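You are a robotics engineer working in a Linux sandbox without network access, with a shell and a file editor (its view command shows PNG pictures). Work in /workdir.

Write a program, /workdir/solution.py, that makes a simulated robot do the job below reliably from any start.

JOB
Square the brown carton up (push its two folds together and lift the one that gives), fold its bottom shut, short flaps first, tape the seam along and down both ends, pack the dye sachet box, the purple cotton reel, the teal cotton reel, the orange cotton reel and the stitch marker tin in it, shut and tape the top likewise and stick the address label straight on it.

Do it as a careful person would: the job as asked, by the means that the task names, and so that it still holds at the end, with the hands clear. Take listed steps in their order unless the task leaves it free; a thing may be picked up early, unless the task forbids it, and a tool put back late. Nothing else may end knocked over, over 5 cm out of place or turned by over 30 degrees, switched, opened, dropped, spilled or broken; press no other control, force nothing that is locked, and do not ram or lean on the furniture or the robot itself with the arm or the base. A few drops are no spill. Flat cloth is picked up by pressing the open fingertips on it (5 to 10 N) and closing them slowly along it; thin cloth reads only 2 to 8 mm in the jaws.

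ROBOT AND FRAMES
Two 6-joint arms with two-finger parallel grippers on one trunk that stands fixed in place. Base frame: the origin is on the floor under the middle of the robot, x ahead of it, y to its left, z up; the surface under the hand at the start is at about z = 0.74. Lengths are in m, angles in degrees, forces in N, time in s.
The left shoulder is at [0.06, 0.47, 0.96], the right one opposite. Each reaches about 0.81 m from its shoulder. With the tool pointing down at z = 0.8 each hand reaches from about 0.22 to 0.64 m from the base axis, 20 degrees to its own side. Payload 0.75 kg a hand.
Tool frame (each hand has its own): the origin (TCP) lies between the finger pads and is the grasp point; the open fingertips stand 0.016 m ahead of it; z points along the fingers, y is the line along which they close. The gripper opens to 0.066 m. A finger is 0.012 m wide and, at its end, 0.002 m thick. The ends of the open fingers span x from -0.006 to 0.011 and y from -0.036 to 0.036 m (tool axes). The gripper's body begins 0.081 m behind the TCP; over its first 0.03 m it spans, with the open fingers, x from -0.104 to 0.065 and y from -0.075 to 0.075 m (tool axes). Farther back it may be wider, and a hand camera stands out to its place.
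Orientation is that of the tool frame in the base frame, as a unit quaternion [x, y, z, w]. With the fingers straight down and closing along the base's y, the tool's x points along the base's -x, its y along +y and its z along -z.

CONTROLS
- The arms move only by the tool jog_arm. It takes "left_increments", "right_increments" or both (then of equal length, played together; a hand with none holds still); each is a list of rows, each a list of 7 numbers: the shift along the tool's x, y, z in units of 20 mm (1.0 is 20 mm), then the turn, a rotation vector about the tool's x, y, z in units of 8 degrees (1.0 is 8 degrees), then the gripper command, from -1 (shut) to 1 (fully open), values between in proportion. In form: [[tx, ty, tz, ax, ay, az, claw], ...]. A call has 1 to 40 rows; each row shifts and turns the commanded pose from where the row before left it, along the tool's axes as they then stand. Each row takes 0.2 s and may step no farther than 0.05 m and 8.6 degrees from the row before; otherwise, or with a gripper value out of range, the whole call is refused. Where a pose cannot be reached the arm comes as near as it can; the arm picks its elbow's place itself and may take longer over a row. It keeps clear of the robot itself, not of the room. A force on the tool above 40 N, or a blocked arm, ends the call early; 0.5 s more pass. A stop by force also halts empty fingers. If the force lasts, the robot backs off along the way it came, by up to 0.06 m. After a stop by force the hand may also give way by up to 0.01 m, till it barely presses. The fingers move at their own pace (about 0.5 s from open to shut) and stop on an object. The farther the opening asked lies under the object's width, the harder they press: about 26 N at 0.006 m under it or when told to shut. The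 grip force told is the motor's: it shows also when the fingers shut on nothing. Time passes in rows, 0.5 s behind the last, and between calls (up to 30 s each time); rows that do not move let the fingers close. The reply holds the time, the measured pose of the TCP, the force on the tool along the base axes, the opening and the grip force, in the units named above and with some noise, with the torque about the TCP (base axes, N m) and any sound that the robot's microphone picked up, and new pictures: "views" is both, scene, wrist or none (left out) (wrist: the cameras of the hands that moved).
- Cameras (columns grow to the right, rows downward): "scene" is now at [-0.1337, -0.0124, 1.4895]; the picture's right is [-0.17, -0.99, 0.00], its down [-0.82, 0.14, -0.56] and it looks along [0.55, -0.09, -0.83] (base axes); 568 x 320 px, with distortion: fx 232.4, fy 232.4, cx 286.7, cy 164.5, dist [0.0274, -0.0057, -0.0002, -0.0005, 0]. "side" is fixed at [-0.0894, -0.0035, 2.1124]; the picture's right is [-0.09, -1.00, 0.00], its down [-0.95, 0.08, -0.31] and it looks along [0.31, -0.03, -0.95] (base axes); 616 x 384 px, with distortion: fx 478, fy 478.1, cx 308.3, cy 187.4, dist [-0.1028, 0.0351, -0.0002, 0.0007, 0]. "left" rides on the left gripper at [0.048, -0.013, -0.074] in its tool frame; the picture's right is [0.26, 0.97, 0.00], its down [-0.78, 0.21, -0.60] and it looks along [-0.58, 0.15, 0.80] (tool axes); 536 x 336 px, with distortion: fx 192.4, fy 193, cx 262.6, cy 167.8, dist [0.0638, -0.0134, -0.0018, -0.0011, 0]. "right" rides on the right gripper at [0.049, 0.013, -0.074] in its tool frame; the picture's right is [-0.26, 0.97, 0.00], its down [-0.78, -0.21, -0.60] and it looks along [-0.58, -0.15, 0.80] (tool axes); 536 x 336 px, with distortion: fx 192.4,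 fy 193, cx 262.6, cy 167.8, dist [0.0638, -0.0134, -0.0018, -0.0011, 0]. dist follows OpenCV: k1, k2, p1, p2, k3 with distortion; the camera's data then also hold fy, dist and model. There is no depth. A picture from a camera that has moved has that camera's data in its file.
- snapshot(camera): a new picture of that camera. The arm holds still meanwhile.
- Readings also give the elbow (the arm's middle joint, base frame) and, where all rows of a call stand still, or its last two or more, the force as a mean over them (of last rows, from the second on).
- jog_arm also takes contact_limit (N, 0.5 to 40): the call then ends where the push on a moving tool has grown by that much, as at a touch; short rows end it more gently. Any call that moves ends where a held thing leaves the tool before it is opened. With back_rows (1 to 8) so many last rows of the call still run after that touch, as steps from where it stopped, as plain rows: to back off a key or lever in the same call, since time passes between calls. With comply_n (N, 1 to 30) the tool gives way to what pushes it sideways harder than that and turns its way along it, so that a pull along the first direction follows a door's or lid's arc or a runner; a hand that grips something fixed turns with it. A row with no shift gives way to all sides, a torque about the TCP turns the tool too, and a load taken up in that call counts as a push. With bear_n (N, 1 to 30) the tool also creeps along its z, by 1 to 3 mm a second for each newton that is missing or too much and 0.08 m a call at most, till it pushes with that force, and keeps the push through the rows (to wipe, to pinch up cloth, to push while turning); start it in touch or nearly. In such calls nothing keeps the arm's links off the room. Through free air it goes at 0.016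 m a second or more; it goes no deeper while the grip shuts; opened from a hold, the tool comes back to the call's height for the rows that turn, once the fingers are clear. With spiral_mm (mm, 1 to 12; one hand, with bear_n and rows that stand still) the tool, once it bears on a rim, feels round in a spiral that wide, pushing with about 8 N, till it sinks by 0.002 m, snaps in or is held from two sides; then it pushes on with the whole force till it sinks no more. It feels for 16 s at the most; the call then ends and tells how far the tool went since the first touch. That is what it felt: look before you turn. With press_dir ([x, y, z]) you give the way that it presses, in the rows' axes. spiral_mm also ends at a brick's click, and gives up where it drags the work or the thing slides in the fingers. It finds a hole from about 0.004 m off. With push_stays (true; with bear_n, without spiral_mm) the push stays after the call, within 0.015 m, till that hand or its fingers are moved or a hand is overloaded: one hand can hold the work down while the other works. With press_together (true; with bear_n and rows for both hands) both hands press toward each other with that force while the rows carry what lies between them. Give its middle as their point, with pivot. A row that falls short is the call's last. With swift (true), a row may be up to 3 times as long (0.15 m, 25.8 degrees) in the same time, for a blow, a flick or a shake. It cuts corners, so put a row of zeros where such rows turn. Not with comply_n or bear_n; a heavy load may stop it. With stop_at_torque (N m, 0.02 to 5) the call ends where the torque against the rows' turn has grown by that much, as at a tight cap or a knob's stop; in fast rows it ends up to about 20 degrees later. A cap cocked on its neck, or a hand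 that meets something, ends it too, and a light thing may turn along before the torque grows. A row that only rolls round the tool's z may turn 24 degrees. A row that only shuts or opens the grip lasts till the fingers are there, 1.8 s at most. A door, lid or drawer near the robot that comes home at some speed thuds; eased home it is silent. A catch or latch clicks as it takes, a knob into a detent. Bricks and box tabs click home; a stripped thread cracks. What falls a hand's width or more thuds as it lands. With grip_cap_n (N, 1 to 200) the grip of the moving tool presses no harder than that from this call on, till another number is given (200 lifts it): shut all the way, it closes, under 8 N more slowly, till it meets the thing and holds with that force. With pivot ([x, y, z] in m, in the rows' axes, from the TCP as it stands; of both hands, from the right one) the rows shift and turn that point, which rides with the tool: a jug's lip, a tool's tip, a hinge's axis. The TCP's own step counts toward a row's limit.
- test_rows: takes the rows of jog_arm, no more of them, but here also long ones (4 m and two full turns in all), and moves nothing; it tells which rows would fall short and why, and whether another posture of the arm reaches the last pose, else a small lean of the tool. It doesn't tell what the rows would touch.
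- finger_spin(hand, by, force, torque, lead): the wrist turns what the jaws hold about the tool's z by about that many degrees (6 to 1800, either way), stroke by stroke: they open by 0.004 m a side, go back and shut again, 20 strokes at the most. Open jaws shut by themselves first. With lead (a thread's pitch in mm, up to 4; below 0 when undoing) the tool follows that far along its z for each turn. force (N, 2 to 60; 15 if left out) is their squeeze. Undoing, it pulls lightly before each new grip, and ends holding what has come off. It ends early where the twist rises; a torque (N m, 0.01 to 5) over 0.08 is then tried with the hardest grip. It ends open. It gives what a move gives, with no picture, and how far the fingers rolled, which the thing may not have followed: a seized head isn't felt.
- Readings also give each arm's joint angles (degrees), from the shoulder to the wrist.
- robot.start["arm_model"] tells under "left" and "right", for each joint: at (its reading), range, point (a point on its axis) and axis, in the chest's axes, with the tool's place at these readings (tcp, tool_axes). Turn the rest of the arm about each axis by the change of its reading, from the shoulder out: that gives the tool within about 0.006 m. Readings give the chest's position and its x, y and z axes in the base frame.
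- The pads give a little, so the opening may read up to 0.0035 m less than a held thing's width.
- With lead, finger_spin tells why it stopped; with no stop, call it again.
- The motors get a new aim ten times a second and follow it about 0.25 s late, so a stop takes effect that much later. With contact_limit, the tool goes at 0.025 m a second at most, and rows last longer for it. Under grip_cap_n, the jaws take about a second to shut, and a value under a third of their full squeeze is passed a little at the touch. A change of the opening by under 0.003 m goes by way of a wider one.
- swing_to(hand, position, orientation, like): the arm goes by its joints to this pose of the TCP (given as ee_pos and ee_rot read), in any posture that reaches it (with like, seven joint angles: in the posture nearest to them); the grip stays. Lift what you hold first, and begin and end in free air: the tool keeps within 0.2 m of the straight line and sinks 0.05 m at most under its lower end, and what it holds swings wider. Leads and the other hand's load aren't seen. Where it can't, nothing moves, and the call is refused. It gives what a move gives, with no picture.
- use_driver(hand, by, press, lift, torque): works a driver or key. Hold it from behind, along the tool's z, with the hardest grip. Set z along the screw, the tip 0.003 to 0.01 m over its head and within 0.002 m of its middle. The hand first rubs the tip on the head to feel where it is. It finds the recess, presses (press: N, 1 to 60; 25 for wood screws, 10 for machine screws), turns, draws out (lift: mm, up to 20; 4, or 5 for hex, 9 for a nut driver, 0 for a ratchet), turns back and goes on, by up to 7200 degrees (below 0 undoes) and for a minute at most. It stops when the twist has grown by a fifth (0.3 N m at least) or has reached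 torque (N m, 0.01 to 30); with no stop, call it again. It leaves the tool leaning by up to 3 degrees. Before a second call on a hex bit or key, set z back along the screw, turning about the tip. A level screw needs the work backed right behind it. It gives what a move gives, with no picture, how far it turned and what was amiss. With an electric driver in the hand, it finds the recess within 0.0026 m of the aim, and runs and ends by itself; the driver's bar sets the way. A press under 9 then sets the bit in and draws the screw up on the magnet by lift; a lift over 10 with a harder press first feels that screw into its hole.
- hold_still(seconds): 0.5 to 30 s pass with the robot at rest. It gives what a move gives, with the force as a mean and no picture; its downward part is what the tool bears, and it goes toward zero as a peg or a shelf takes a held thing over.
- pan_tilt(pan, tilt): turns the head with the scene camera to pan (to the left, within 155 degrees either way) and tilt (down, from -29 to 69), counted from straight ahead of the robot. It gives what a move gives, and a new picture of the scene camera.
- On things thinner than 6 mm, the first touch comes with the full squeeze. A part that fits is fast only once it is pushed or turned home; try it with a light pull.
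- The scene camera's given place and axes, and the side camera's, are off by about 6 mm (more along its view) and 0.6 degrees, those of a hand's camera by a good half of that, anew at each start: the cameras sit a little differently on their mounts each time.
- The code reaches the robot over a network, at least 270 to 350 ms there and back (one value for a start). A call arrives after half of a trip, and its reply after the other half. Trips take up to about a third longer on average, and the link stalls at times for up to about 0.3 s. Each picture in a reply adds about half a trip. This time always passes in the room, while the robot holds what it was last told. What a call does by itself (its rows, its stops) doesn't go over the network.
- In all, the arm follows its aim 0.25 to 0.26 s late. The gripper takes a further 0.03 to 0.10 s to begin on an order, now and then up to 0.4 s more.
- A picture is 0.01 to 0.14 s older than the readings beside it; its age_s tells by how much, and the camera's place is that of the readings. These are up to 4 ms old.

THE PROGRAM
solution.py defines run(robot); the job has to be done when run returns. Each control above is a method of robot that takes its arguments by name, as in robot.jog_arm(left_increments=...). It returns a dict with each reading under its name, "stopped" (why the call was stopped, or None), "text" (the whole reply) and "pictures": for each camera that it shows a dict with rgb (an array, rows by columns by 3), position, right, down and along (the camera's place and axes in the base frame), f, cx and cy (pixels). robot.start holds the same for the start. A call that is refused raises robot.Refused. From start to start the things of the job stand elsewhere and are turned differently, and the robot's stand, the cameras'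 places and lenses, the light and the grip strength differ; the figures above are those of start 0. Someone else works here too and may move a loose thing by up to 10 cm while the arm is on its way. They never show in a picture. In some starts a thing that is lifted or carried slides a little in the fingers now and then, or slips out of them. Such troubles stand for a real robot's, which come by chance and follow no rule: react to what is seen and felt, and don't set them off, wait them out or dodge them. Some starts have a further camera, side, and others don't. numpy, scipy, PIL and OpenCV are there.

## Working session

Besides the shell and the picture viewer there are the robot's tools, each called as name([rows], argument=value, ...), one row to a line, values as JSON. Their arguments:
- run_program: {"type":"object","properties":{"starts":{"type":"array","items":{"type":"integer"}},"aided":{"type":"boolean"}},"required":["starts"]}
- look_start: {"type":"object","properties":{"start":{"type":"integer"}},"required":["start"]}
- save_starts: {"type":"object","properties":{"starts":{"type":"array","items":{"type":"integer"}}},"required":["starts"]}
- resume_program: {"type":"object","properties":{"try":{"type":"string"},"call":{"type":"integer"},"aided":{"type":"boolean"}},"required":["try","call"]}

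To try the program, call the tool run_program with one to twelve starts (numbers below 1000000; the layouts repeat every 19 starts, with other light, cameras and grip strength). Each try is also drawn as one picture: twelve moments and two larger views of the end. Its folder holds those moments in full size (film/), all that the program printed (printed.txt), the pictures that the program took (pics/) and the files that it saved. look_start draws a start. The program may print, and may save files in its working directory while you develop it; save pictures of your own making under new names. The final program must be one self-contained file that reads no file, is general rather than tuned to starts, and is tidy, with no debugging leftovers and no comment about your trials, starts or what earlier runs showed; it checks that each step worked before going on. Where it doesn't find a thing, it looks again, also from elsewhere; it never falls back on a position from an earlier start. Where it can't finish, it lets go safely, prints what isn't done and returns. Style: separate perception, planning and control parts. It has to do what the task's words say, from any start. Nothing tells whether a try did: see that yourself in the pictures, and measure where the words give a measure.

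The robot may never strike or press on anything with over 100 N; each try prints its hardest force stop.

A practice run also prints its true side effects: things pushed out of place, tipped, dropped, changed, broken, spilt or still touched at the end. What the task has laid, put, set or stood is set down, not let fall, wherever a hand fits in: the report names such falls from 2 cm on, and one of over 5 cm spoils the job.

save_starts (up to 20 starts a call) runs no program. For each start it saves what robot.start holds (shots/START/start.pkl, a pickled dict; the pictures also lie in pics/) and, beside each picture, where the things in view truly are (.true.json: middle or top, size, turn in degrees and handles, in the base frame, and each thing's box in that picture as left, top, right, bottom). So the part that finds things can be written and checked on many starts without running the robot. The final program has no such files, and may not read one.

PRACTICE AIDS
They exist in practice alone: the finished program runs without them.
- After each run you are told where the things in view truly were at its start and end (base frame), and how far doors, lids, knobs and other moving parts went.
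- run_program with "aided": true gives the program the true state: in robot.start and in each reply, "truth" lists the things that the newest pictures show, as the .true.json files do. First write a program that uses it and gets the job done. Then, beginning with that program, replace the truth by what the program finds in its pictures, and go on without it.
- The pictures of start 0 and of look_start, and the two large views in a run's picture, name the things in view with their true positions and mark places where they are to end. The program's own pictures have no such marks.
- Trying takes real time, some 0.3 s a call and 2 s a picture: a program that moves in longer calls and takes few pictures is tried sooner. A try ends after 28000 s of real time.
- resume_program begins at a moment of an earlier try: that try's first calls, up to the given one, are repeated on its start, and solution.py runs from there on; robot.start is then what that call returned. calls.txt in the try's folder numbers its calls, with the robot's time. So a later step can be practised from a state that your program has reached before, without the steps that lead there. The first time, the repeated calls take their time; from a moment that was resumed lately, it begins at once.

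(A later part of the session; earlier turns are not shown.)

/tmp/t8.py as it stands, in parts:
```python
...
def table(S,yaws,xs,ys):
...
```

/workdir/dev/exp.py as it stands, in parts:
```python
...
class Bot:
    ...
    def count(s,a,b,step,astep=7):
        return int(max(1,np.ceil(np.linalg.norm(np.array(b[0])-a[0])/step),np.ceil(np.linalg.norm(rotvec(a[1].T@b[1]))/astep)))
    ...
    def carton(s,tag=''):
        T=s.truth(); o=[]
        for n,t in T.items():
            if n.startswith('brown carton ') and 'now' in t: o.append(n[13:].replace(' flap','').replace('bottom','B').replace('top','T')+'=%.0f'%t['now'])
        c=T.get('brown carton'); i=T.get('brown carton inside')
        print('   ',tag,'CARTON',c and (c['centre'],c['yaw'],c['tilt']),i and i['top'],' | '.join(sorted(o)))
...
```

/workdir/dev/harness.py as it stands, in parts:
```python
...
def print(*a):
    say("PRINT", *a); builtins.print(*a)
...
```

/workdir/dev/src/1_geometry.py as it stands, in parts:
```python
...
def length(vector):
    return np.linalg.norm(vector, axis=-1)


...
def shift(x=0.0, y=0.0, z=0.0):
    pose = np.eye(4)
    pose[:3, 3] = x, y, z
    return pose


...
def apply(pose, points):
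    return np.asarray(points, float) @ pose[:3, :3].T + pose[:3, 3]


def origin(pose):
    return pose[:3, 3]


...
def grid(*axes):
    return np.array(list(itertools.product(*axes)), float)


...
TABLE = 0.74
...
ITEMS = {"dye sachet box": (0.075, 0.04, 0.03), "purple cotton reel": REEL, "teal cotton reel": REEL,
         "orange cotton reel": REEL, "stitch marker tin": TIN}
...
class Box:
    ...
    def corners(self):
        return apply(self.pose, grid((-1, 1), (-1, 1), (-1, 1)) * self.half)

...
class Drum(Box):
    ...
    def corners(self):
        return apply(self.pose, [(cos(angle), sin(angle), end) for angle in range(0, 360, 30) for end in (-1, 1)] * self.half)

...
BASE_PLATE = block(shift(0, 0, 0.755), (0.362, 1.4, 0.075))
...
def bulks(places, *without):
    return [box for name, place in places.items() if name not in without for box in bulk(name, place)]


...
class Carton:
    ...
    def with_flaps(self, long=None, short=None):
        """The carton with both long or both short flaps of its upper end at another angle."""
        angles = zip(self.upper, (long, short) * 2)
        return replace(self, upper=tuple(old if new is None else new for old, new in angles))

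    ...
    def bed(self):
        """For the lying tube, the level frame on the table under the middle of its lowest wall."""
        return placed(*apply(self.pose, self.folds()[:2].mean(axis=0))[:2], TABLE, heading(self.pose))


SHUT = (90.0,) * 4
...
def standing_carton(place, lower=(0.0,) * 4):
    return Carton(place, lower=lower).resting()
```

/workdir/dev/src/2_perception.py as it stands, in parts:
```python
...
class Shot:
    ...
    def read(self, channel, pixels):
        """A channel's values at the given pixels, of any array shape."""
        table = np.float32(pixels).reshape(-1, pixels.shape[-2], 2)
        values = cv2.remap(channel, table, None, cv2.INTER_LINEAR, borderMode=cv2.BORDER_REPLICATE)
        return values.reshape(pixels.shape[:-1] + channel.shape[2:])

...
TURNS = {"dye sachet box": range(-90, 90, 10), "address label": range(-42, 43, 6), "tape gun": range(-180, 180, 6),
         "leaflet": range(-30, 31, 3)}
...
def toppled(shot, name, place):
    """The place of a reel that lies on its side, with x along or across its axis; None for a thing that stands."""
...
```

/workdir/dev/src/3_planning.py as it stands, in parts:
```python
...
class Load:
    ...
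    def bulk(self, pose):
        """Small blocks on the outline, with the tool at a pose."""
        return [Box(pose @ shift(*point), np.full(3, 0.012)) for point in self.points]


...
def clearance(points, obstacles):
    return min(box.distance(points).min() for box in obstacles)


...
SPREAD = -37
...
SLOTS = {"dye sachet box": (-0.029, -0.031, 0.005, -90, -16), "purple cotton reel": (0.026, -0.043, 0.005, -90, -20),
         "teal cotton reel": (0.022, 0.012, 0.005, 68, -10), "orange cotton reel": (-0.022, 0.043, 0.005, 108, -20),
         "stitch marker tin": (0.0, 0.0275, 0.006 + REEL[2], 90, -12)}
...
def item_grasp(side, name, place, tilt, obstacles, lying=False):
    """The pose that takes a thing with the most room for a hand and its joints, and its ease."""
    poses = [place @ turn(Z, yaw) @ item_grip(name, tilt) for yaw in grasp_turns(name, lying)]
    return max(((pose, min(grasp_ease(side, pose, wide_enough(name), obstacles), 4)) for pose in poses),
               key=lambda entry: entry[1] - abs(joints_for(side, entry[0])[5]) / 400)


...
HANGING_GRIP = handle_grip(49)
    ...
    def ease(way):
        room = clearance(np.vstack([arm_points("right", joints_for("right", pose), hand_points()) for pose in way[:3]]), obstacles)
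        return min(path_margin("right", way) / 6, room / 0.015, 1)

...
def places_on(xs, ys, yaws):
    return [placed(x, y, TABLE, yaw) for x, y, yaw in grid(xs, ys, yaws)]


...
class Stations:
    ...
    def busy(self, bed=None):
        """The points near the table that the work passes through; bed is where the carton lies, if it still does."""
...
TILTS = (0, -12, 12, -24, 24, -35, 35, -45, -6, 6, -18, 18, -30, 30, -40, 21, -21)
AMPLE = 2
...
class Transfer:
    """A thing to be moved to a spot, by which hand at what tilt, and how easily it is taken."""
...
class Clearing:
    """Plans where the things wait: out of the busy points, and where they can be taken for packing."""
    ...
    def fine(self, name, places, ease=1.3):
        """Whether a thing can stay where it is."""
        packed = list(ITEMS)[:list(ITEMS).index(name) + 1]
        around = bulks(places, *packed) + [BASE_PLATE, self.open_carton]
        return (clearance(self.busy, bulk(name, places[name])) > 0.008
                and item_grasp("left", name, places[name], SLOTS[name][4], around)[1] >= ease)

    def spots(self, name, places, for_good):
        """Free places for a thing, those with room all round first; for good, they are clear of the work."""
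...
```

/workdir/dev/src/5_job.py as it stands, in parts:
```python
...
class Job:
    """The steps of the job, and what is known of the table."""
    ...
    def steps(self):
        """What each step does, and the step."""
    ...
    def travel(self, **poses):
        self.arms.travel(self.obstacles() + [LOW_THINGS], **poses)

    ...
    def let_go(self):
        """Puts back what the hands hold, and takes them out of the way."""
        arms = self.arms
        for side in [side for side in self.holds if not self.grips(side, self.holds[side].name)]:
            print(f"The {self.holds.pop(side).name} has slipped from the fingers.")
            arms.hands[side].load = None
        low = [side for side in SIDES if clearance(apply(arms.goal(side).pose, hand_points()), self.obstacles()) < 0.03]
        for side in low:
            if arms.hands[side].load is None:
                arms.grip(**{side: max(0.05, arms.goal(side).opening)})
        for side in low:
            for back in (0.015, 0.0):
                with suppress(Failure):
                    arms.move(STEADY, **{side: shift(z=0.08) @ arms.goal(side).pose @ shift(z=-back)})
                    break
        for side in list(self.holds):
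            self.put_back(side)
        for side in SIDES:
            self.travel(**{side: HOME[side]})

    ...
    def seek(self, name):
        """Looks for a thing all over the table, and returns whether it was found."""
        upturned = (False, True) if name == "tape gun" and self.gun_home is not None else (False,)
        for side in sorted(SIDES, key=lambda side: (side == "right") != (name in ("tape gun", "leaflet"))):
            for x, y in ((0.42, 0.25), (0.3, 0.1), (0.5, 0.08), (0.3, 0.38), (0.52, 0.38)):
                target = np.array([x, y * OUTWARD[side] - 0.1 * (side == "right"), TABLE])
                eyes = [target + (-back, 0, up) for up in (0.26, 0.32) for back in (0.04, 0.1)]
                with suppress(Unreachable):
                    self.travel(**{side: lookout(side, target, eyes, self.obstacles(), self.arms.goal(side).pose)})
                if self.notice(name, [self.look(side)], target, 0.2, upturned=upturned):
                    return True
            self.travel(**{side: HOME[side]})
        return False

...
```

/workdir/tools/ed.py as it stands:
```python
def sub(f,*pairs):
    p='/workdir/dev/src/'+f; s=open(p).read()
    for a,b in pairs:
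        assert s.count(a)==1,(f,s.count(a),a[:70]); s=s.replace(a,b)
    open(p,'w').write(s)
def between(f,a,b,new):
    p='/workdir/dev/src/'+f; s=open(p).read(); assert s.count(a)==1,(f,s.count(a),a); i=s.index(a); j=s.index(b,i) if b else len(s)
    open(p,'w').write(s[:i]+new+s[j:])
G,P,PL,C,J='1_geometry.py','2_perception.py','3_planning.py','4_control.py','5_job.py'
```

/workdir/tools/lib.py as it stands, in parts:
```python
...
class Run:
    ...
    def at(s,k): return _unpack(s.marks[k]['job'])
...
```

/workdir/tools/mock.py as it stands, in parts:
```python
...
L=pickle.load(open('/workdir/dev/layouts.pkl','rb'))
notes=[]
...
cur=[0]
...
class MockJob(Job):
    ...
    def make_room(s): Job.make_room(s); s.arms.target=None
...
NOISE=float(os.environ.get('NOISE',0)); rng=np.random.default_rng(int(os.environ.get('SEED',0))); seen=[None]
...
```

```bash
cd /workdir; sed -n 11,116p runs/101_start119/log.txt | grep -v "pick:\|take:\|set_down\|put_back\|snap\|confirm\|before in" | cut -c1-170; sed -n 660,890p dev/src/3_planning.py
```

```text
   stations (array([ 0.2783, -0.2623]), -82) (array([ 0.325, -0.2  ]), -90) (array([ 0.3 , -0.01]), -90) (array([ 0.33 , -0.095]), -42) (array([ 0.34 , -0.075]), -42)
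== 1 square the carton and stand it on its top (call 43)
   pick purple cotton reel 0 2.5 left
    purple cotton reel ([0.226, -0.073], 0) 0.88
    purple cotton reel ([0.225, -0.073], 0) 0.71
    purple cotton reel ([0.382, 0.208], 0) 0.97
   pick teal cotton reel -24 2.0 left
    teal cotton reel ([0.425, -0.074], 0) 0.86
    teal cotton reel ([0.425, -0.075], 0) 0.82
    teal cotton reel ([0.574, 0.209], 0) 0.85
   pick orange cotton reel 0 2.1 left
    orange cotton reel ([0.329, -0.034], 0) 0.90
    orange cotton reel ([0.328, -0.034], 0) 0.87
    orange cotton reel ([0.456, 0.224], 0) 0.88
93 t189 look_at:2225 jog_ | l [0.458 0.227 0.892] e[3 2 2] r0.9 | r [ 0.3   -0.578  1.06 ] e[0 2 0] r0.6
   carton [ 0.288  -0.3365  0.7464] -82.9 2.6 [0. 0. 0. 0.]
    tape gun None 0.28
    teal cotton reel None 0.21
100 t217 approach:2086 jog_ | r [ 0.266 -0.335  0.838] e[-2  1 -2] r0.5 o0.0000
101 t219 approach:2087 jog_ | r [ 0.268 -0.334  0.783] e[0 2 0] r0.4 o0.0000
103 t220 drag:2361 jog_ | r [ 0.268 -0.334  0.768] e[0 2 0] r0.3 o0.0000
104 t222 drag:2361 jog_ | r [ 0.268 -0.335  0.769] e[0 1 0] r0.5 o0.0000
105 t223 drag:2361 jog_ | r [ 0.268 -0.335  0.771] e[0 1 3] r0.2 o0.0000
      touch r 1.6
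106 t228 drag:2362 jog_ | r [ 0.306 -0.271  0.78 ] e[1 1 0] r0.1 o0.0000
107 t230 drag:2363 jog_ | r [ 0.306 -0.271  0.839] e[ 1  1 -1] r0.5 o0.0000
108 t231 look_at:2225 jog_ | l [0.301 0.58  1.058] e[ 1  0 -2] r0.2 | r [ 0.306 -0.271  0.841] e[1 1 1] r0.4
   carton [ 0.3234 -0.2761  0.7461] -87.2 2.3 [0. 0. 0. 0.]
    teal cotton reel None 0.06
115 t254 approach:2086 jog_ | r [ 0.276 -0.174  0.841] e[-2  1  2] r0.3 o0.0000
116 t256 approach:2087 jog_ | r [ 0.278 -0.175  0.784] e[-1  0  1] r0.4 o0.0000
118 t257 drag:2361 jog_ | r [ 0.278 -0.175  0.768] e[-1  0  0] r0.3 o0.0000
119 t258 drag:2361 jog_ | r [ 0.277 -0.176  0.767] e[-1 -1 -1] r0.4 o0.0000
120 t259 drag:2361 jog_ | r [ 0.277 -0.176  0.769] e[-1 -1  1] r0.5 o0.0000
      touch r -0.1
121 t263 drag:2362 jog_ | r [ 0.29  -0.169  0.782] e[2 2 2] r0.3 o0.0000
122 t265 drag:2363 jog_ | r [ 0.289 -0.171  0.843] e[2 0 4] r0.4 o0.0000
123 t266 look_at:2225 jog_ | l [0.3   0.581 1.06 ] e[0 1 0] r0.3 | r [ 0.289 -0.171  0.844] e[1 0 5] r0.2
   carton [ 0.3303 -0.2734  0.7461] -89.4 2.4 [0. 0. 0. 0.]
    teal cotton reel None 0.06
129 t283 approach:2086 jog_ | l [ 0.328 -0.064  0.819] e[0 0 2] r0.3 | r [ 0.332 -0.483  0.816] e[ 0  0 -1] r0.3
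130 t285 approach:2087 jog_ | l [ 0.327 -0.065  0.766] e[-1 -2  0] r0.4 | r [ 0.332 -0.484  0.766] e[ 0 -1  0] r0.2
132 t287 square:2383 jog_ | l [ 0.327 -0.066  0.758] e[-1 -2  0] r0.4 | r [ 0.332 -0.484  0.757] e[-1 -1  0] r0.4
133 t288 square:2383 jog_ | l [ 0.327 -0.065  0.758] e[-1 -1  1] r0.3 | r [ 0.331 -0.484  0.756] e[-2 -1 -1] r0.4
134 t289 square:2383 jog_ | l [ 0.327 -0.065  0.761] e[-1 -1  4] r0.3 | r [ 0.331 -0.484  0.758] e[-1 -1  1] r0.4
      touch l 2.6 r 0.3
135 t292 square:2384 jog_ | l [ 0.333 -0.08   0.756] e[ 5  2 -1] r0.6 F[ 0 11  6] T0.28 | r [ 0.333 -0.465  0.761] e[1 0 2] r0.6 F[  2 -11  -5] T0.29
136 t300 square:2385 jog_ | l [ 0.333 -0.082  0.817] e[  4  60 -86] r26.2 F[ 5 -1 -6] T0.35 | r [ 0.334 -0.369  0.898] e[  4 -54  -2] r6.1 F[-2 -6  5] T0.30
137 t305 square:2385 jog_ | l [ 0.332 -0.138  0.898] e[ 3  5 -5] r0.6 F[-5 23  1] T0.89 | r [ 0.336 -0.325  0.907] e[  5 -10   7] r1.8 F[-11 -20  19] T0.89
138 t312 square:2386 jog_ | l [ 0.331 -0.042  0.818] e[3 1 2] r0.4 | r [ 0.331 -0.36   0.963] e[0 2 2] r0.4
139 t312 look_at:2225 jog_ | l [ 0.331 -0.042  0.818] e[3 1 2] r0.4 | r [ 0.331 -0.36   0.963] e[0 2 2] r0.4
   carton [ 0.3262 -0.2102  0.8173] -90.3 82.0 [0. 0. 0. 0.]
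    teal cotton reel None 0.05
145 t330 approach:2086 jog_ | l [ 0.327 -0.049  0.871] e[0 1 0] r0.2 o0.0364 | r [ 0.324 -0.369  0.877] e[-1  1  0] r0.3 o0.0360
146 t332 approach:2087 jog_ | l [ 0.328 -0.065  0.823] e[1 0 1] r0.3 o0.0364 | r [ 0.324 -0.354  0.827] e[-1  1  0] r0.4 o0.0360
148 t335 turn_over:2395 jog_ | l [ 0.33  -0.078  0.843] e[3 2 1] r0.5 F[  6  -3 -10] T0.22 o0.0364 | r [ 0.326 -0.341  0.848] e[ 1 -1  1] r0.6 F[ 6 -8 -7] T0.32 o0.0360
149 t344 turn_over:2400 jog_ | l [0.339 0.121 0.977] e[ 1  2 -3] r39.7 F[-3  7  3] T0.16 o0.0367 | r [ 0.346 -0.141  0.979] e[ 3 -2 -1] r39.6 F[ 2 -6  1] T0.22 o0.0360
150 t346 turn_over:2400 jog_ | l [0.339 0.121 0.976] e[ 1  2 -4] r0.7 F[-2  6  0] T0.20 o0.0364 | r [ 0.344 -0.141  0.978] e[ 2 -2 -2] r0.8 F[-1 -5  0] T0.28 o0.0360
      slack 0 -2.0
151 t349 turn_over:2404 jog_ | l [0.3   0.123 0.885] e[2 4 3] r0.8 F[-4 14 11] T0.30 o0.0353 | r [ 0.303 -0.139  0.884] e[1 0 2] r0.5 F[ -4 -13   6] T0.22 o0.0364
152 t354 turn_over:2405 jog_ | l [0.299 0.164 0.927] e[2 0 1] r0.5 o0.0364 | r [ 0.304 -0.182  0.926] e[ 1  2 -1] r0.4 o0.0360
153 t356 look_at:2225 jog_ | l [0.299 0.164 0.927] e[2 0 0] r0.3 | r [ 0.304 -0.182  0.926] e[ 1  2 -1] r0.5
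   carton [ 0.3087 -0.0087  0.8665] -87.1 84.9 [2. 0. 0. 2.]
    teal cotton reel None 0.08
    stitch marker tin None 0.03
== 2 fold the bottom's short flaps (call 157)
                paths.append((side, [goal.pose for goal in goals]))
                for row in straight_rows({side: goals[0]}, {side: goals}, (0.03, 12))[side]:
                    points.append(apply(row.pose, hand_points(row.opening or 0.0)))
                    if work is works[-1] and len(held):
                        points.append(apply(row.pose, held))
        points = np.vstack(points)
        return cls(paths, points[np.unique(np.round(points / 0.012), axis=0, return_index=True)[1]])

    def margin(self, place):
        return min(path_margin(side, [place @ pose for pose in poses]) for side, poses in self.paths)

    def room(self, place, obstacles):
        return clearance(apply(place, self.points), obstacles)


@cache
def squaring_sweep():
    bed = np.eye(4)
    tube = lying_carton(bed, 87)
    return Sweep.of([lying_carton(bed, skew) for skew in (FLAT_SKEW, 45, 87)],
                    fold_goals(bed, sum(unfolding(FLAT_SKEW), []) + FOLD_LEAVE),
                    wall_goals(standing_up(tube, tube)[0]))


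def on_table(upper, lower):
    """The standing carton, in the frame of its place."""
    carton = replace(standing_carton(np.eye(4), lower), upper=upper)
    return replace(carton, pose=shift(z=-TABLE) @ carton.pose)


@cache
def packing_sweep():
    tube, upright, spread = on_table((0,) * 4, (0,) * 4), on_table((0,) * 4, SHUT), on_table((-80, 0, -80, 0), SHUT)
    slots = [{"left": [Goal(pose) for pose in packing_way(upright, name)]} for name in ITEMS]
    return Sweep.of([tube, upright, spread], wall_goals(standing_up(tube, tube)[-1]), wall_goals(turning_upright(upright, upright)[-1]),
                    spreading_goals(upright.rim, sum(long_flap_spread(), [])), *slots,
                    *(short_flap_goals(sum(short_flap_fold(carton.rim), [])) for carton in (tube, upright)))


@cache
def taping_sweep(bottom_up):
    carton = on_table(SHUT, (0,) * 4 if bottom_up else SHUT)
    rim = carton.rim
    works = [short_flap_goals(short_flap_carry(rim, rim)[1]), long_flap_goals(rim, sum(long_flap_fold(0 if bottom_up else SPREAD), [])),
             {"left": seam_hold(rim)}, {"left": side_hold(rim)}]
    if bottom_up:
        works.append(wall_goals(turning_upright(carton, carton)[0]))
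    stages = [TAPE_BESIDE] + TAPE_READY + TAPE_FAR_WALL + TAPE_FAR_HALF + TAPE_NEAR_HALF + TAPE_NEAR_WALL + TAPE_CUT + TAPE_LEAVE
    return Sweep.of([carton], *works, {"right": roller_goals(rim, HANGING_GRIP, stages)}, held=gun_load(HANGING_GRIP).points)


@cache
def peeling_sweep(askew):
    return Sweep.of([], {"left": label_goals(shift(z=LABEL_HEIGHT - TABLE), askew, LABEL_APPROACH + LABEL_PINCH + LABEL_PEEL)})


@cache
def labelling_sweep(askew):
    carton = on_table(SHUT, SHUT)
    label = carton.rim @ LABEL_ON_RIM
    return Sweep.of([carton], {"left": label_goals(label, askew, LABEL_ARRIVE + LABEL_LAY + LABEL_LEAVE)},
                    {"left": smoothing_goals("left", label, SMOOTH_DOWN + SMOOTH_RUB)},
                    {"right": smoothing_goals("right", label, SMOOTH_READY + SMOOTH_DOWN + SMOOTH_RUB)})


def flat_outline(bed):
    return apply(bed, grid(np.linspace(0.001 - HALF_LENGTH, 2 * HALF_WIDTH + HALF_LENGTH, 20), np.linspace(-1, 1, 14) * (WALL / 2 + FLAP), (CARD,)))


def footprint(place):
    return apply(place, grid(np.linspace(-1, 1, 12) * HALF_LENGTH, np.linspace(-1, 1, 9) * HALF_WIDTH, (0.02,)))


def overhang(place, table):
    return max(0.0, table.corners()[:, 0].min() - footprint(place)[:, 0].min())


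def best_place(sweep, candidates, fixed, cost):
    """The place at the least cost among those that leave the joints and the sweep the most room."""
    def merit(place):
        ease = min(sweep.margin(place) / 6, 1)
        return -np.inf if ease < 0 else min(ease, sweep.room(place, fixed) / 0.018) - cost(place)
    best = max(candidates, key=merit)
    if sweep.margin(best) < 0:
        raise Unreachable("there is no place on the table where both arms can work")
    return best


def places_on(xs, ys, yaws):
    return [placed(x, y, TABLE, yaw) for x, y, yaw in grid(xs, ys, yaws)]


@dataclass(frozen=True)
class Stations:
    """Where the carton is squared, where it is stood and packed, and where its bottom and its top are taped."""
    bed: np.ndarray
    pack: np.ndarray
    bottom: np.ndarray
    top: np.ndarray

    def busy(self, bed=None):
        """The points near the table that the work passes through; bed is where the carton lies, if it still does."""
        points = [apply(self.pack, packing_sweep().points), apply(self.bottom, taping_sweep(True).points)]
        points += [footprint(place) for place in between(self.pack, self.bottom, 6)]
        if bed is not None:
            points += [apply(self.bed, squaring_sweep().points), flat_outline(blend(bed, self.bed, 0.5)), flat_outline(self.bed)]
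        points = np.vstack(points)
        return points[points[:, 2] < TABLE + REEL[2] + 0.015]


def choose_bed(bed, places):
    """Where the flat carton is best squared: where it lies, if that will do."""
    fixed = bulks(places, *ITEMS) + [BASE_PLATE]
    beds = [bed] + places_on(np.arange(0.325, 0.45, 0.01), np.arange(-0.21, 0.06, 0.01), (-90,))
    return best_place(squaring_sweep(), beds, fixed, lambda place: 0.45 * (place is not bed) + 0.5 * apart(place, bed)[0])


def choose_stations(bed, places, table):
    fixed = bulks(places, *ITEMS) + [BASE_PLATE]
    pack = best_place(packing_sweep(), places_on(np.arange(0.28, 0.345, 0.01), np.arange(-0.03, 0.025, 0.01), (-97, -90, -84)), fixed,
                      lambda place: 4 * overhang(place, table) + 2 * origin(place)[1])
    candidates = places_on(np.arange(0.31, 0.365, 0.005), np.arange(-0.115, -0.05, 0.01), (-42, -39, -36, -33))
    bottom, top = (best_place(taping_sweep(bottom_up), candidates, fixed, lambda place: overhang(place, table) + origin(place)[1])
                   for bottom_up in (True, False))
    return Stations(choose_bed(bed, places), pack, bottom, top)


def choose_labelling(place, places, table):
    """How far askew the fingers take the label, and where the carton stands meanwhile: at its present place, if that will do."""
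    fixed, feeder = bulks(places) + [BASE_PLATE], places["address label"]

    def merit(option):
        askew, spot = option
        peeling, labelling = peeling_sweep(askew), labelling_sweep(askew)
        ease = min(peeling.margin(feeder) / 6, peeling.room(feeder, [block(spot, (2 * HALF_LENGTH, 2 * HALF_WIDTH, WALL + 2 * CARD))]) / 0.02, 1)
        if ease > 0:
            ease = min(ease, labelling.margin(spot) / 6, labelling.room(spot, fixed) / 0.012)
        return ease - abs(askew) / 80 - 0.3 * (spot is not place) - 0.5 * apart(spot, place)[0] - 4 * overhang(spot, table)

    spots = [place] + places_on(np.arange(0.3, 0.39, 0.02), np.arange(-0.27, -0.06, 0.02), (heading(place),))
    return max(itertools.product(range(10, -41, -10), spots), key=merit)


# ---- Moving things out of the way ----------------------------------------------------

TILTS = (0, -12, 12, -24, 24, -35, 35, -45, -6, 6, -18, 18, -30, 30, -40, 21, -21)
AMPLE = 2


@dataclass(frozen=True)
class Transfer:
    """A thing to be moved to a spot, by which hand at what tilt, and how easily it is taken."""
    name: str
    spot: np.ndarray
    side: str
    tilt: float
    ease: float


@dataclass(frozen=True)
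class Clearing:
    """Plans where the things wait: out of the busy points, and where they can be taken for packing."""
    busy: np.ndarray
    table: Box
    carton: Box
    open_carton: Box

    def fine(self, name, places, ease=1.3):
        """Whether a thing can stay where it is."""
        packed = list(ITEMS)[:list(ITEMS).index(name) + 1]
        around = bulks(places, *packed) + [BASE_PLATE, self.open_carton]
        return (clearance(self.busy, bulk(name, places[name])) > 0.008
                and item_grasp("left", name, places[name], SLOTS[name][4], around)[1] >= ease)

    def spots(self, name, places, for_good):
        """Free places for a thing, those with room all round first; for good, they are clear of the work."""
        near, left = self.table.corners()[:, 0].min(), self.table.corners()[:, 1].max()
        others, spots = bulks(places, name) + [self.carton], []
        best = np.array([0.35, 0.2 if for_good else 0.0, TABLE])
        for spot in places_on(np.arange(near + 0.015, 0.6, 0.015), np.arange(left - 0.03, best[1] - 0.2, -0.015), (0, 45, 90, 135) if name in TURNS else (0,)):
            outline = apply(spot, grid((-1, 0, 1), (-1, 0, 1), (0.1, 0.5)) * ITEMS[name] * (0.5, 0.5, 1))
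            gaps = np.array([clearance(self.busy, bulk(name, spot)) - 0.018 if for_good else 1, clearance(outline, others) - 0.008,
                             left - outline[:, 1].max(), outline[:, 0].min() - near + 0.015])
            if gaps.min() > 0:
                spots.append((np.minimum(gaps, 0.022).sum() - 0.03 * length(origin(spot) - best), spot))
        return [spot for _, spot in sorted(spots, key=lambda entry: -entry[0])][:80]

    def transfer(self, side, name, places):
        """The left hand puts a thing where it is fine; the right one puts it where the left one can take it with ease."""
        around = bulks(places, name) + [BASE_PLATE, self.carton]
        eases = {}
        for tilt in TILTS:
            eases[tilt] = min(item_grasp(side, name, places[name], tilt, around)[1], AMPLE)
            if list(eases.values()).count(AMPLE) == 3:
                break
        tilts = [tilt for tilt in sorted(eases, key=lambda tilt: -eases[tilt]) if eases[tilt] > 0][:3]
        good = [other for other in ITEMS if other in places and other != name and self.fine(other, places)]

        def serves(spot):
            after = {**places, name: spot}
            if side == "right":
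                return item_grasp("left", name, spot, 0, around)[1] >= AMPLE
            return all(self.fine(other, after) for other in [name] + good if length(origin(after[other]) - origin(spot)) < 0.16)

        for spot in filter(serves, self.spots(name, places, side == "left") if tilts else []):
            for tilt in tilts:
                if item_grasp(side, name, spot, tilt, around)[1] >= 1.2:
                    return Transfer(name, spot, side, tilt, eases[tilt])
        return None

    def next_transfer(self, places):
        """The thing to move next; None if none need or can be moved."""
        misplaced = [name for name in ITEMS if name in places and not self.fine(name, places, 0.8)]
        options = {}
        for name in misplaced:
            options["left", name] = self.transfer("left", name, places)
            if options["left", name] and options["left", name].ease >= AMPLE:
                return options["left", name]
        if max((option.ease for option in options.values() if option), default=0) < 1.3:
            for name in misplaced:
                around = bulks(places, name) + [BASE_PLATE, self.carton]
                if all(item_grasp("left", name, places[name], tilt, around)[1] < 1.3 for tilt in TILTS):
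                    options["right", name] = self.transfer("right", name, places)
        return max(filter(None, options.values()), key=lambda option: option.ease, default=None)
```

```bash
cd /workdir; grep -n "^def item_grasp" -B3 -A42 dev/src/3_planning.py; grep -n "^SLOTS" -A10 dev/src/3_planning.py; cat tools/mocks.sh; cat > /tmp/t1.py <<'E'
exec(open('/workdir/tools/lib.py').read())
r=Run('101_start119'); j=r.at(1); k=r.at(2)
places=dict(k.places); print({n:origin(p)[:2].round(3) for n,p in places.items()}); print(j.table.corners()[:,:2].min(0), j.table.corners()[:,:2].max(0))
open_carton=standing_carton(j.stations.pack, SHUT).with_flaps(long=SPREAD)
c=Clearing(j.stations.busy(j.carton.bed()), j.table, j.carton.bulk(), open_carton.bulk())
for n in ITEMS: print(n,c.fine(n,places,0.8))
name='stitch marker tin'
around = bulks(places, name) + [BASE_PLATE, c.carton]
print([(t,round(item_grasp('left',name,places[name],t,around)[1],1)) for t in TILTS])
S=c.spots(name,places,True); print(len(S),[origin(s)[:2].round(3).tolist() for s in S[:80]])
print([c.fine(name,{**places,name:s}) for s in S])
print([round(item_grasp('left',name,s,0,around)[1],1) for s in S])
E
python3 /tmp/t1.py
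```

```text
432-    return min(min(clearance(passed, obstacles), above_table) / 0.006, margin / 4)
433-
434-
435:def item_grasp(side, name, place, tilt, obstacles, lying=False):
436-    """The pose that takes a thing with the most room for a hand and its joints, and its ease."""
437-    poses = [place @ turn(Z, yaw) @ item_grip(name, tilt) for yaw in grasp_turns(name, lying)]
438-    return max(((pose, min(grasp_ease(side, pose, wide_enough(name), obstacles), 4)) for pose in poses),
439-               key=lambda entry: entry[1] - abs(joints_for(side, entry[0])[5]) / 400)
440-
441-
442-def slot(carton, name):
443-    along, across, height, yaw, _ = SLOTS[name]
444-    return carton.pose @ placed(along, across, height - WALL / 2 - CARD / 2, yaw)
445-
446-
447-def packing_way(carton, name):
448-    """The poses that take a thing from above the flaps down to its slot."""
449-    along, _, height, _, tilt = SLOTS[name]
450-    pose = slot(carton, name) @ item_grip(name, tilt)
451-    entry = apply(turn(Z, heading(carton.pose)), (min(0, -0.02 - along), 0, WALL + FLAP + 0.012 - height))
452-    return [shift(*entry) @ pose, shift(z=0.06) @ pose, pose]
453-
454-
455-def taking_out(name, place, lying, inside, spot, outside):
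456-    """The ways down to a thing in the carton and to a spot for it on the table; None if there is no room.
457-
458-    For a reel on its side, lying is its place. The hand may lean sideways to keep off the flaps.
459-    """
460-    best, least = None, -0.003
461-    hand = hand_points(ITEMS[name][1] + 0.012)
462-    for tilt in TILTS:
463-        pose, ease = item_grasp("left", name, spot, tilt, outside)
464-        for yaw, lean in grid(grasp_turns(name, lying is not None) if ease > 0.5 else (), (0, -7, 7, -14, 14)):
465-            grasp = (place if lying is None else lying) @ turn(Z, yaw) @ item_grip(name, tilt, lean)
466-            down = [grasp @ shift(z=-back) for back in (0.18, 0.1, 0.06, 0.03, 0)]
467-            room = min(clearance(np.vstack([apply(step, hand) for step in down]), inside), 0.008) - abs(lean) / 5000
468-            if room > least and path_margin("left", down) > 0:
469-                best, least = (down, [shift(z=0.06) @ pose, pose]), room
470-    say("      take out room", round(least, 4))  #DEV
471-    return best
472-
473-
474-# ---- Taping --------------------------------------------------------------------------
475-# The right hand draws the gun from the carton's +x end to its -x end.
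476-
477-GUN_WEIGHT, GUN_CENTRE = 4.5, np.array([0.03, 0.0, 0.0])
398:SLOTS = {"dye sachet box": (-0.029, -0.031, 0.005, -90, -16), "purple cotton reel": (0.026, -0.043, 0.005, -90, -20),
399-         "teal cotton reel": (0.022, 0.012, 0.005, 68, -10), "orange cotton reel": (-0.022, 0.043, 0.005, 108, -20),
400-         "stitch marker tin": (0.0, 0.0275, 0.006 + REEL[2], 90, -12)}
401-ITEM_LOAD = Load(0.3, np.zeros(3), grid((-0.04, 0.04), (-0.025, 0.025), (0.04,)))
402-
403-
404-def item_grip(name, tilt, lean=0.0):
405-    """The TCP's pose in a thing's frame: from above, across its width, tilted about the line between the fingers."""
406-    return shift(z=max(ITEMS[name][2] - 0.018, 0.01)) @ DOWN @ turn(Y, tilt) @ turn(X, lean) @ shift(z=-FINGERTIP)
407-
408-
cd /workdir; timeout 570 python3 tools/mock.py 0 1 2 3 4 5 6 7 8 9 > /tmp/m1.txt 2>&1 &
timeout 570 python3 tools/mock.py 10 11 12 13 14 15 16 17 18 > /tmp/m2.txt 2>&1; wait; cat /tmp/m1.txt /tmp/m2.txt
{'leaflet': array([ 0.518, -0.32 ]), 'address label': array([0.46 , 0.109]), 'tape gun': array([ 0.449, -0.668]), 'dye sachet box': array([0.294, 0.183]), 'stitch marker tin': array([0.351, 0.084]), 'purple cotton reel': array([0.382, 0.208]), 'teal cotton reel': array([0.574, 0.209]), 'orange cotton reel': array([0.456, 0.224])}
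[ 0.23  -0.895] [0.8  0.27]
dye sachet box True
purple cotton reel True
teal cotton reel True
orange cotton reel True
stitch marker tin False
[(0, 4), (-12, 4), (12, 4), (-24, 4), (24, 4), (-35, 4), (35, np.float64(3.7)), (-45, np.float64(2.4)), (-6, 4), (6, 4), (-18, 4), (18, 4), (-30, 4), (30, 4), (-40, 4), (21, 4), (-21, 4)]
31 [[0.53, 0.0], [0.545, 0.0], [0.56, 0.015], [0.515, 0.0], [0.56, 0.0], [0.575, 0.015], [0.59, 0.03], [0.575, 0.0], [0.59, 0.015], [0.59, 0.0], [0.545, 0.015], [0.575, 0.03], [0.5, 0.0], [0.53, 0.015], [0.56, 0.03], [0.59, 0.045], [0.47, 0.0], [0.485, 0.0], [0.455, 0.0], [0.515, 0.015], [0.545, 0.03], [0.575, 0.045], [0.59, 0.15], [0.59, 0.135], [0.5, 0.015], [0.53, 0.03], [0.59, 0.105], [0.44, 0.0], [0.35, 0.15], [0.365, 0.15], [0.515, 0.24]]
[np.False_, np.False_, np.False_, np.False_, np.False_, np.False_, np.False_, np.False_, np.False_, np.False_, np.False_, np.False_, np.False_, np.False_, np.False_, np.False_, np.False_, np.False_, np.False_, np.False_, np.False_, np.False_, np.False_, np.False_, np.False_, np.False_, np.False_, np.False_, np.False_, np.False_, True]
[np.float64(-16.5), np.float64(-16.5), np.float64(-16.5), np.float64(-16.5), np.float64(-16.5), np.float64(-16.5), np.float64(-16.5), np.float64(-16.5), np.float64(-16.5), np.float64(-16.5), np.float64(-16.5), np.float64(-16.5), np.float64(-16.5), np.float64(-16.5), np.float64(-16.5), np.float64(-16.5), np.float64(-16.5), np.float64(-16.5), np.float64(-16.5), np.float64(-16.5), np.float64(-16.5), np.float64(-16.5), np.float64(-16.5), np.float64(-16.5), np.float64(-16.5), np.float64(-16.5), np.float64(-16.5), np.float64(-16.5), np.float64(1.3), np.float64(0.2), np.float64(0.5)]
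```

```bash
cd /workdir; python3 - <<'E'
exec(open('tools/ed.py').read())
between(PL,"@dataclass(frozen=True)\nclass Clearing:",None,'''@dataclass(frozen=True)
class Clearing:
    """Plans where the things wait: out of the busy points, and where they can be taken for packing.

    The standard is the share of the usual margins that is asked for.
    """
    busy: np.ndarray
    table: Box
    carton: Box
    open_carton: Box
    standard: float = 1.0

    def fine(self, name, places, ease=1.3):
        """Whether a thing can stay where it is."""
        packed = list(ITEMS)[:list(ITEMS).index(name) + 1]
        around = bulks(places, *packed) + [BASE_PLATE, self.open_carton]
        return (clearance(self.busy, bulk(name, places[name])) > 0.008
                and item_grasp("left", name, places[name], SLOTS[name][4], around)[1] >= ease * self.standard)

    def spots(self, name, places, for_good):
        """Free places for a thing, those with room all round first; for good, they are clear of the work."""
        near, left = self.table.corners()[:, 0].min(), self.table.corners()[:, 1].max()
        others, spots = bulks(places, name) + [self.carton], []
        best, step = np.array([0.35, 0.2 if for_good else 0.0, TABLE]), 0.005 + 0.01 * self.standard
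        for spot in places_on(np.arange(near + step, 0.6, step), np.arange(left - 0.03, best[1] - 0.2, -step),
                              (0, 45, 90, 135) if name in TURNS else (0,)):
            outline = apply(spot, grid((-1, 0, 1), (-1, 0, 1), (0.1, 0.5)) * ITEMS[name] * (0.5, 0.5, 1))
            gaps = np.array([clearance(self.busy, bulk(name, spot)) - 0.008 - 0.01 * self.standard if for_good else 1,
                             clearance(outline, others) - 0.008, left - outline[:, 1].max(), outline[:, 0].min() - near + 0.015])
            if gaps.min() > 0:
                spots.append((np.minimum(gaps, 0.022).sum() - 0.03 * length(origin(spot) - best), spot))
        return [spot for _, spot in sorted(spots, key=lambda entry: -entry[0])][:int(80 / self.standard**2)]

    def transfer(self, side, name, places):
        """The left hand puts a thing where it is fine; the right one puts it where the left one can take it with ease."""
        around = bulks(places, name) + [BASE_PLATE, self.carton]
        eases = {}
        for tilt in TILTS:
            eases[tilt] = min(item_grasp(side, name, places[name], tilt, around)[1], AMPLE)
            if list(eases.values()).count(AMPLE) == 3 / self.standard:
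                break
        tilts = [tilt for tilt in sorted(eases, key=lambda tilt: -eases[tilt]) if eases[tilt] > 0][:int(3 / self.standard)]
        good = [other for other in ITEMS if other in places and other != name and self.fine(other, places)]

        def serves(spot):
            after = {**places, name: spot}
            if side == "right":
                return item_grasp("left", name, spot, 0, around)[1] >= AMPLE * self.standard
            return all(self.fine(other, after) for other in [name] + good if length(origin(after[other]) - origin(spot)) < 0.16)

        for spot in filter(serves, self.spots(name, places, side == "left") if tilts else []):
            for tilt in tilts:
                if item_grasp(side, name, spot, tilt, around)[1] >= 1.2 * self.standard:
                    return Transfer(name, spot, side, tilt, eases[tilt])
        return None

    def next_transfer(self, places):
        """The thing to move next, with smaller margins where the table is crowded; None if none need or can be moved."""
        misplaced = [name for name in ITEMS if name in places and not self.fine(name, places, 0.8)]
        options = {}
        for name in misplaced:
            options["left", name] = self.transfer("left", name, places)
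            if options["left", name] and options["left", name].ease >= AMPLE:
                return options["left", name]
        if max((option.ease for option in options.values() if option), default=0) < 1.3:
            for name in misplaced:
                around = bulks(places, name) + [BASE_PLATE, self.carton]
                if all(item_grasp("left", name, places[name], tilt, around)[1] < 1.3 for tilt in TILTS):
                    options["right", name] = self.transfer("right", name, places)
        if misplaced and not any(options.values()) and self.standard > 0.25:
            return replace(self, standard=self.standard / 2).next_transfer(places)
        return max(filter(None, options.values()), key=lambda option: option.ease, default=None)
''')
E
cat >> /tmp/t1.py <<'E'
t=time.time(); x=c.next_transfer(places); print(x and (x.name,origin(x.spot),x.tilt,x.ease),time.time()-t)
E
python3 /tmp/t1.py | tail -1; cat tools/mock.py
```

```text
('stitch marker tin', array([0.24, 0.23, 0.74]), 0, 2) 1.445631742477417
# mock.py starts... : the job on a kinematic robot with perfect sight; reports unreachable poses and small clearances
exec(open('/workdir/tools/lib.py').read())
import traceback
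L=pickle.load(open('/workdir/dev/layouts.pkl','rb'))
notes=[]
def say(*a):
    if 'lack' in str(a[0]) or 'askew' in str(a[0]) or ('pick' in str(a[0]) and (a[3]<1.3 or a[4]=='right')): notes.append(f"[{cur[0]}]"+' '.join(str(x).strip()[:14] for x in a))
def gun_state(job): pass
def locate_gun(*a): return None
cur=[0]
class MockArms(Arms):
    def __init__(s):
        s.hands={h:Hand(h) for h in SIDES}; s.sounds=[]; s.rows=0; s.worst={}; s.robot=s; s.last={}
        for h,x in s.hands.items(): x.goal=Goal(HOME[h],opening=FULL_OPENING); x.joints=joints_for(h,HOME[h])
    def pose(s,h): return s.goal(h).pose
    def opening(s,h): return s.width if s.target else 0.007
    def touch(s,**g): s.move(GENTLE,**g)
    def _play(s,rows):
        for h,g in rows.items(): check_path(h,[x.pose for x in g],s.hands[h].joints)
        for i in range(max(map(len,rows.values()))):
            s.rows+=1
            for h,g in rows.items():
                x=s.hands[h]; x.goal=g[min(i,len(g)-1)]; x.joints=joints_for(h,x.goal.pose)
            for h in rows:
                x=s.hands[h]; H=hand_points(x.goal.opening); P=arm_points(h,x.joints,H if x.load is None or x.load is not None and x.load.weight<1 else np.vstack([H,x.load.points]))
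                o='right' if h=='left' else 'left'
                obs={n[:3]:bulk(n,p) for n,p in s.job.places.items() if n!=s.target}; obs['base']=[BASE_PLATE]; obs['hand']=hand_bulk(s.goal(o).pose)[1:]+[Box(s.goal(o).pose@shift(z=-0.13),np.array([0.03,0.06,0.07]))]
                for n,b in obs.items():
                    d=clearance(P,b); k=(cur[0],h[0],n)
                    if d<s.worst.get(k,0.007): s.worst[k]=d
                m=joint_margin(x.joints); k=(cur[0],h[0],'q')
                if m/1000<s.worst.get(k,0.001): s.worst[k]=m/1000
class MockJob(Job):
    def __init__(s,d):
        s.arms=MockArms(); s.arms.job=s; s.arms.target=None; s.table=Box(*d['table']); s.carton=lying_carton(d['bed']); s.places=dict(d['places']); s.holds={}; s.used=[]; s.label_askew=0; s.doubts=[]; s.stations=None; s.gun_grip=HANGING_GRIP
    def survey(s): s.stations=choose_stations(s.carton.bed(),s.places,s.table)
    def look(s,c): pass
    def review(s,x): pass
    def notice(s,*a,**k): return True
    def sight(s,name,side): s.arms.target=name; s.arms.width=WIDTHS.get(name,0)-0.0017; return np.eye(4)
    def make_room(s): Job.make_room(s); s.arms.target=None
    def put_back(s,side): s.arms.target=s.holds[side].name; Job.put_back(s,side)
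NOISE=float(os.environ.get('NOISE',0)); rng=np.random.default_rng(int(os.environ.get('SEED',0))); seen=[None]
def locate_carton(shots,g):
    c=g[0]
    if c is seen[0]: return c
    u=lambda a: NOISE*a*rng.choice([-1,1])*rng.uniform(0.5,1)
    flat=c.skew<30
    c=nudged(c,u(0.007 if flat else 0.005),u(0.007 if flat else 0.005),u(3.5 if flat else 2.5))
    if not c.lying and c.upper!=SHUT: c=replace(c,upper=tuple(a+u(2.5) for a in c.upper))
    seen[0]=c; return c
def locate_label(*a): return np.eye(4)
def covers(*a): return True
covers.last=''
def taped_shares(*a): return np.ones(3)
for st in map(int,sys.argv[1:]):
    t=time.time(); J=MockJob(L[st]); notes.clear()
    try:
        for k,(n,f) in enumerate(J.steps()): cur[0]=k; J.arms.target=None; J.persist(f,1)
    except Failure as e: notes.append(f'FAIL {cur[0]} {e} '+str([f'{x.name}:{x.lineno}' for x in traceback.extract_tb(e.__traceback__) if '5_job' in x.filename]))
    print(st,'rows',J.arms.rows,'%.0fs'%(time.time()-t),'; '.join(notes),'|',' '.join(f'{k[0]}{k[1]}:{k[2]}={1000*v:.0f}' for k,v in J.arms.worst.items()),flush=True)
```

```bash
cd /workdir; python3 - <<'E'
s=open('tools/mock.py').read()
s=s.replace("s.gun_grip=HANGING_GRIP\n","s.gun_grip=HANGING_GRIP; s.taken_from={}; s.gun_home=None; s.gun_returns=3\n")
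s=s.replace("WIDTHS.get(name,0)-0.0017","WIDTHS.get(name,(0,))[0]-0.0017")
s=s.replace("    def make_room(s): Job.make_room(s); s.arms.target=None\n","""    def make_room(s):
        Job.make_room(s); s.arms.target=None
        if s.stations:
            busy=s.stations.busy(s.carton.bed() if s.carton.lying else None)
            for n in ITEMS:
                if n in s.places and clearance(busy,bulk(n,s.places[n]))<0.004 and cur[0]<3: notes.append(f'BLOCK[{cur[0]}] {n[:6]} {clearance(busy,bulk(n,s.places[n])):.3f}')
""")
s=s.replace("def locate_label","def toppled(*a): return None\ndef locate_label")
s=s.replace("J=MockJob(L[st]); notes.clear()","""J=MockJob(L[st]); notes.clear()
    off=rng.uniform(-1,1,2)*0.008*NOISE
    for n in J.places: J.places[n]=shift(*off+rng.uniform(-1,1,2)*0.004*NOISE,0)@J.places[n]
    J.table=replace(J.table,pose=shift(*off+rng.uniform(-1,1,2)*0.008*NOISE,0)@J.table.pose)""")
s=s.replace("for k,(n,f) in enumerate(J.steps()):","for k,(n,f) in enumerate(J.steps()[:int(os.environ.get('STOP',99))]):")
open('tools/mock.py','w').write(s)
E
python3 - <<'E'
exec(open('/workdir/tools/ed.py').read())
sub(J,('''                with suppress(Unreachable):
                    self.travel(**{side: lookout''','''                with suppress(Failure):
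                    self.travel(**{side: lookout'''))
E
grep -n "out of reach" -B3 -A3 runs/101_start111/log.txt | cut -c1-220 | head -30; time NOISE=1 SEED=1 bash tools/mocks.sh | cut -c1-260
```

```text
227-    tape gun None nan
228-    tape gun None nan
229-264 t659 travel:2081 jog_ | r [ 0.284 -0.471  0.916] e[ 7 11  3] r3.2
230:    TEXT right hand out of reach, approached as far as the arm can: row 11 (row 11: the arm would meet the robot's body; short by 0.012 m and 3.0 degrees)
231:PRINT Trying again: a pose was out of reach.
232-   @ take_stock:2153 seek_missing:2172 seek:2182
233-267 t663 let_go:2099 jog_ | l [0.296 0.047 1.022] e[-1  0  1] r0.2
234-268 t665 let_go:2103 jog_ | l [0.302 0.054 1.113] e[ 0  0 -1] r0.1
--
245-    tape gun None nan
246-    tape gun None nan
247-281 t710 travel:2081 jog_ | r [ 0.287 -0.465  0.915] e[10 17  2] r4.3
248:    TEXT right hand out of reach, approached as far as the arm can: row 11 (row 11: the arm would meet the robot's body; short by 0.018 m and 5.0 degrees)
249:PRINT Trying again: a pose was out of reach.
250-   @ take_stock:2153 seek_missing:2172 seek:2182
251-284 t713 let_go:2099 jog_ | l [0.295 0.044 1.021] e[0 0 1] r0.1
252-285 t716 let_go:2103 jog_ | l [0.301 0.051 1.113] e[0 1 0] r0.4
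--
263-    tape gun None nan
264-    tape gun None nan
265-298 t760 travel:2081 jog_ | r [ 0.285 -0.466  0.916] e[ 8 16  3] r4.7
266:    TEXT right hand out of reach, approached as far as the arm can: row 11 (row 11: the arm would meet the robot's body; short by 0.018 m and 5.0 degrees)
267:PRINT Trying again: a pose was out of reach.
268-   @ take_stock:2153 seek_missing:2172 seek:2182
269-301 t764 let_go:2099 jog_ | l [0.297 0.045 1.021] e[0 0 0] r0.3
270-302 t766 let_go:2103 jog_ | l [0.302 0.051 1.113] e[-1  0  0] r0.1
--
281-    tape gun None nan
282-    tape gun None nan
283-315 t812 travel:2081 jog_ | r [ 0.286 -0.463  0.915] e[ 8 19  2] r4.6
0 rows 3167 16s [1]pick stitch marker  -45 0.9 right; [1]slack 0.0 0.0; [5]slack 0.0 0.0; [7]pick purple cotton  -35 1.1 left; [7]pick dye sachet box -16 1.2 left; [15]askew 0 [ 0.34 -0.07] True | 5r:lea=5 7l:add=5
1 rows 3109 17s [1]slack 0.0 0.0; [5]slack 0.0 0.0; [15]askew 0 [ 0.36 -0.13] False; [15]askew 0 [ 0.36 -0.13] True | 1l:add=-2 17l:hand=2
2 rows 3047 15s [1]slack 0.0 0.0; [5]slack 0.0 0.0; [15]askew 0 [ 0.36 -0.13] False; [15]askew 0 [ 0.36 -0.13] True | 17l:hand=2
3 rows 3334 16s [1]pick stitch marker  0 4 right; [1]slack 0.0 0.0; [5]slack 0.0 0.0; [15]askew -10 [ 0.38 -0.17] False; [15]askew 0 [ 0.38 -0.17] True | 17l:hand=1
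4 rows 3286 16s [1]slack 0.0 0.0; [5]slack 0.0 0.0; [15]askew 0 [ 0.36 -0.13] False; [15]askew 0 [ 0.36 -0.13] True | 17l:hand=4
5 rows 3526 20s [1]slack 0.0 0.0; [5]slack 0.0 0.0; [11]pick stitch marker  -12 1.1 left; [15]askew 0 [ 0.34 -0.17] False; [15]askew 0 [ 0.34 -0.17] True | 1l:tea=-6 1l:add=6 1r:base=7 5l:q=1 11l:add=1 17l:hand=2
6 rows 3329 15s [1]slack 0.0 0.0; [5]slack 0.0 0.0; [15]askew 0 [ 0.34 -0.15] False; [15]askew 0 [ 0.34 -0.15] True | 5r:lea=2 6r:hand=-0 6l:hand=-3 13l:lea=7
7 rows 2994 15s [1]slack 0.0 0.0; [5]slack 0.0 0.0; [8]pick purple cotton  -20 1.2 left; [15]askew 0 [ 0.36 -0.15] False; [15]askew 0 [ 0.36 -0.15] True | 8l:add=7 17l:hand=1
8 rows 3155 15s [1]slack 0.0 0.0; [5]slack 0.0 0.0; [15]askew 0 [ 0.36 -0.13] False; [15]askew 0 [ 0.36 -0.13] True | 17l:hand=2
9 rows 2899 14s [1]slack 0.0 0.0; [5]slack 0.0 0.0; [7]pick dye sachet box -16 0.8 left; [15]askew 0 [ 0.36 -0.13] False; [15]askew 0 [ 0.36 -0.13] True | 1l:pur=1 5l:q=1 7l:base=5 17l:hand=4
10 rows 3022 14s [1]slack 0.0 0.0; [5]slack 0.0 0.0; [15]askew -10 [ 0.35 -0.09] True | 5r:q=1
11 rows 2874 13s [1]slack 0.0 0.0; [5]slack 0.0 0.0; [11]pick stitch marker  -12 0.9 left; [15]askew 0 [ 0.34 -0.09] True | 1l:add=4 5r:lea=-3 14r:lea=-0
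12 rows 3141 15s [1]slack 0.0 0.0; [5]slack 0.0 0.0; [15]askew 0 [ 0.36 -0.11] False; [15]askew 0 [ 0.36 -0.11] True | 5l:q=1
13 rows 3330 14s [1]slack 0.0 0.0; [5]slack 0.0 0.0; [10]pick orange cotton  -20 1.1 left; [15]askew -40 [ 0.38 -0.19] False; [15]askew -30 [ 0.38 -0.21] False; [15]askew -30 [ 0.38 -0.21] True | 14r:base=-0 17l:hand=3
14 rows 1183 10s [1]slack 0.0 0.0; FAIL 5 the right arm cannot reach [ 0.48 -0.18  0.91] ['persist:55', 'turn_upright:410', 'turn_over:384', 'approach:74', 'travel:70'] | 1r:tap=4
15 rows 2842 14s [1]slack 0.0 0.0; [5]slack 0.0 0.0; [15]askew 0 [ 0.36 -0.11] True | 
16 rows 3236 16s [1]slack 0.0 0.0; [5]slack 0.0 0.0; [15]askew -40 [ 0.36 -0.21] False; [15]askew -40 [ 0.36 -0.21] True | 5r:lea=-21 14r:lea=6 17l:hand=2
17 rows 2956 14s [1]slack 0.0 0.0; [5]slack 0.0 0.0; [15]askew 0 [ 0.38 -0.15] False; [15]askew 0 [ 0.38 -0.15] True | 17l:hand=1
18 rows 3031 16s [1]slack 0.0 0.0; [5]slack 0.0 0.0; [15]askew 0 [ 0.35 -0.07] True | 5l:q=1
real	2m39.784s
user	4m45.364s
sys	0m0.073s
```

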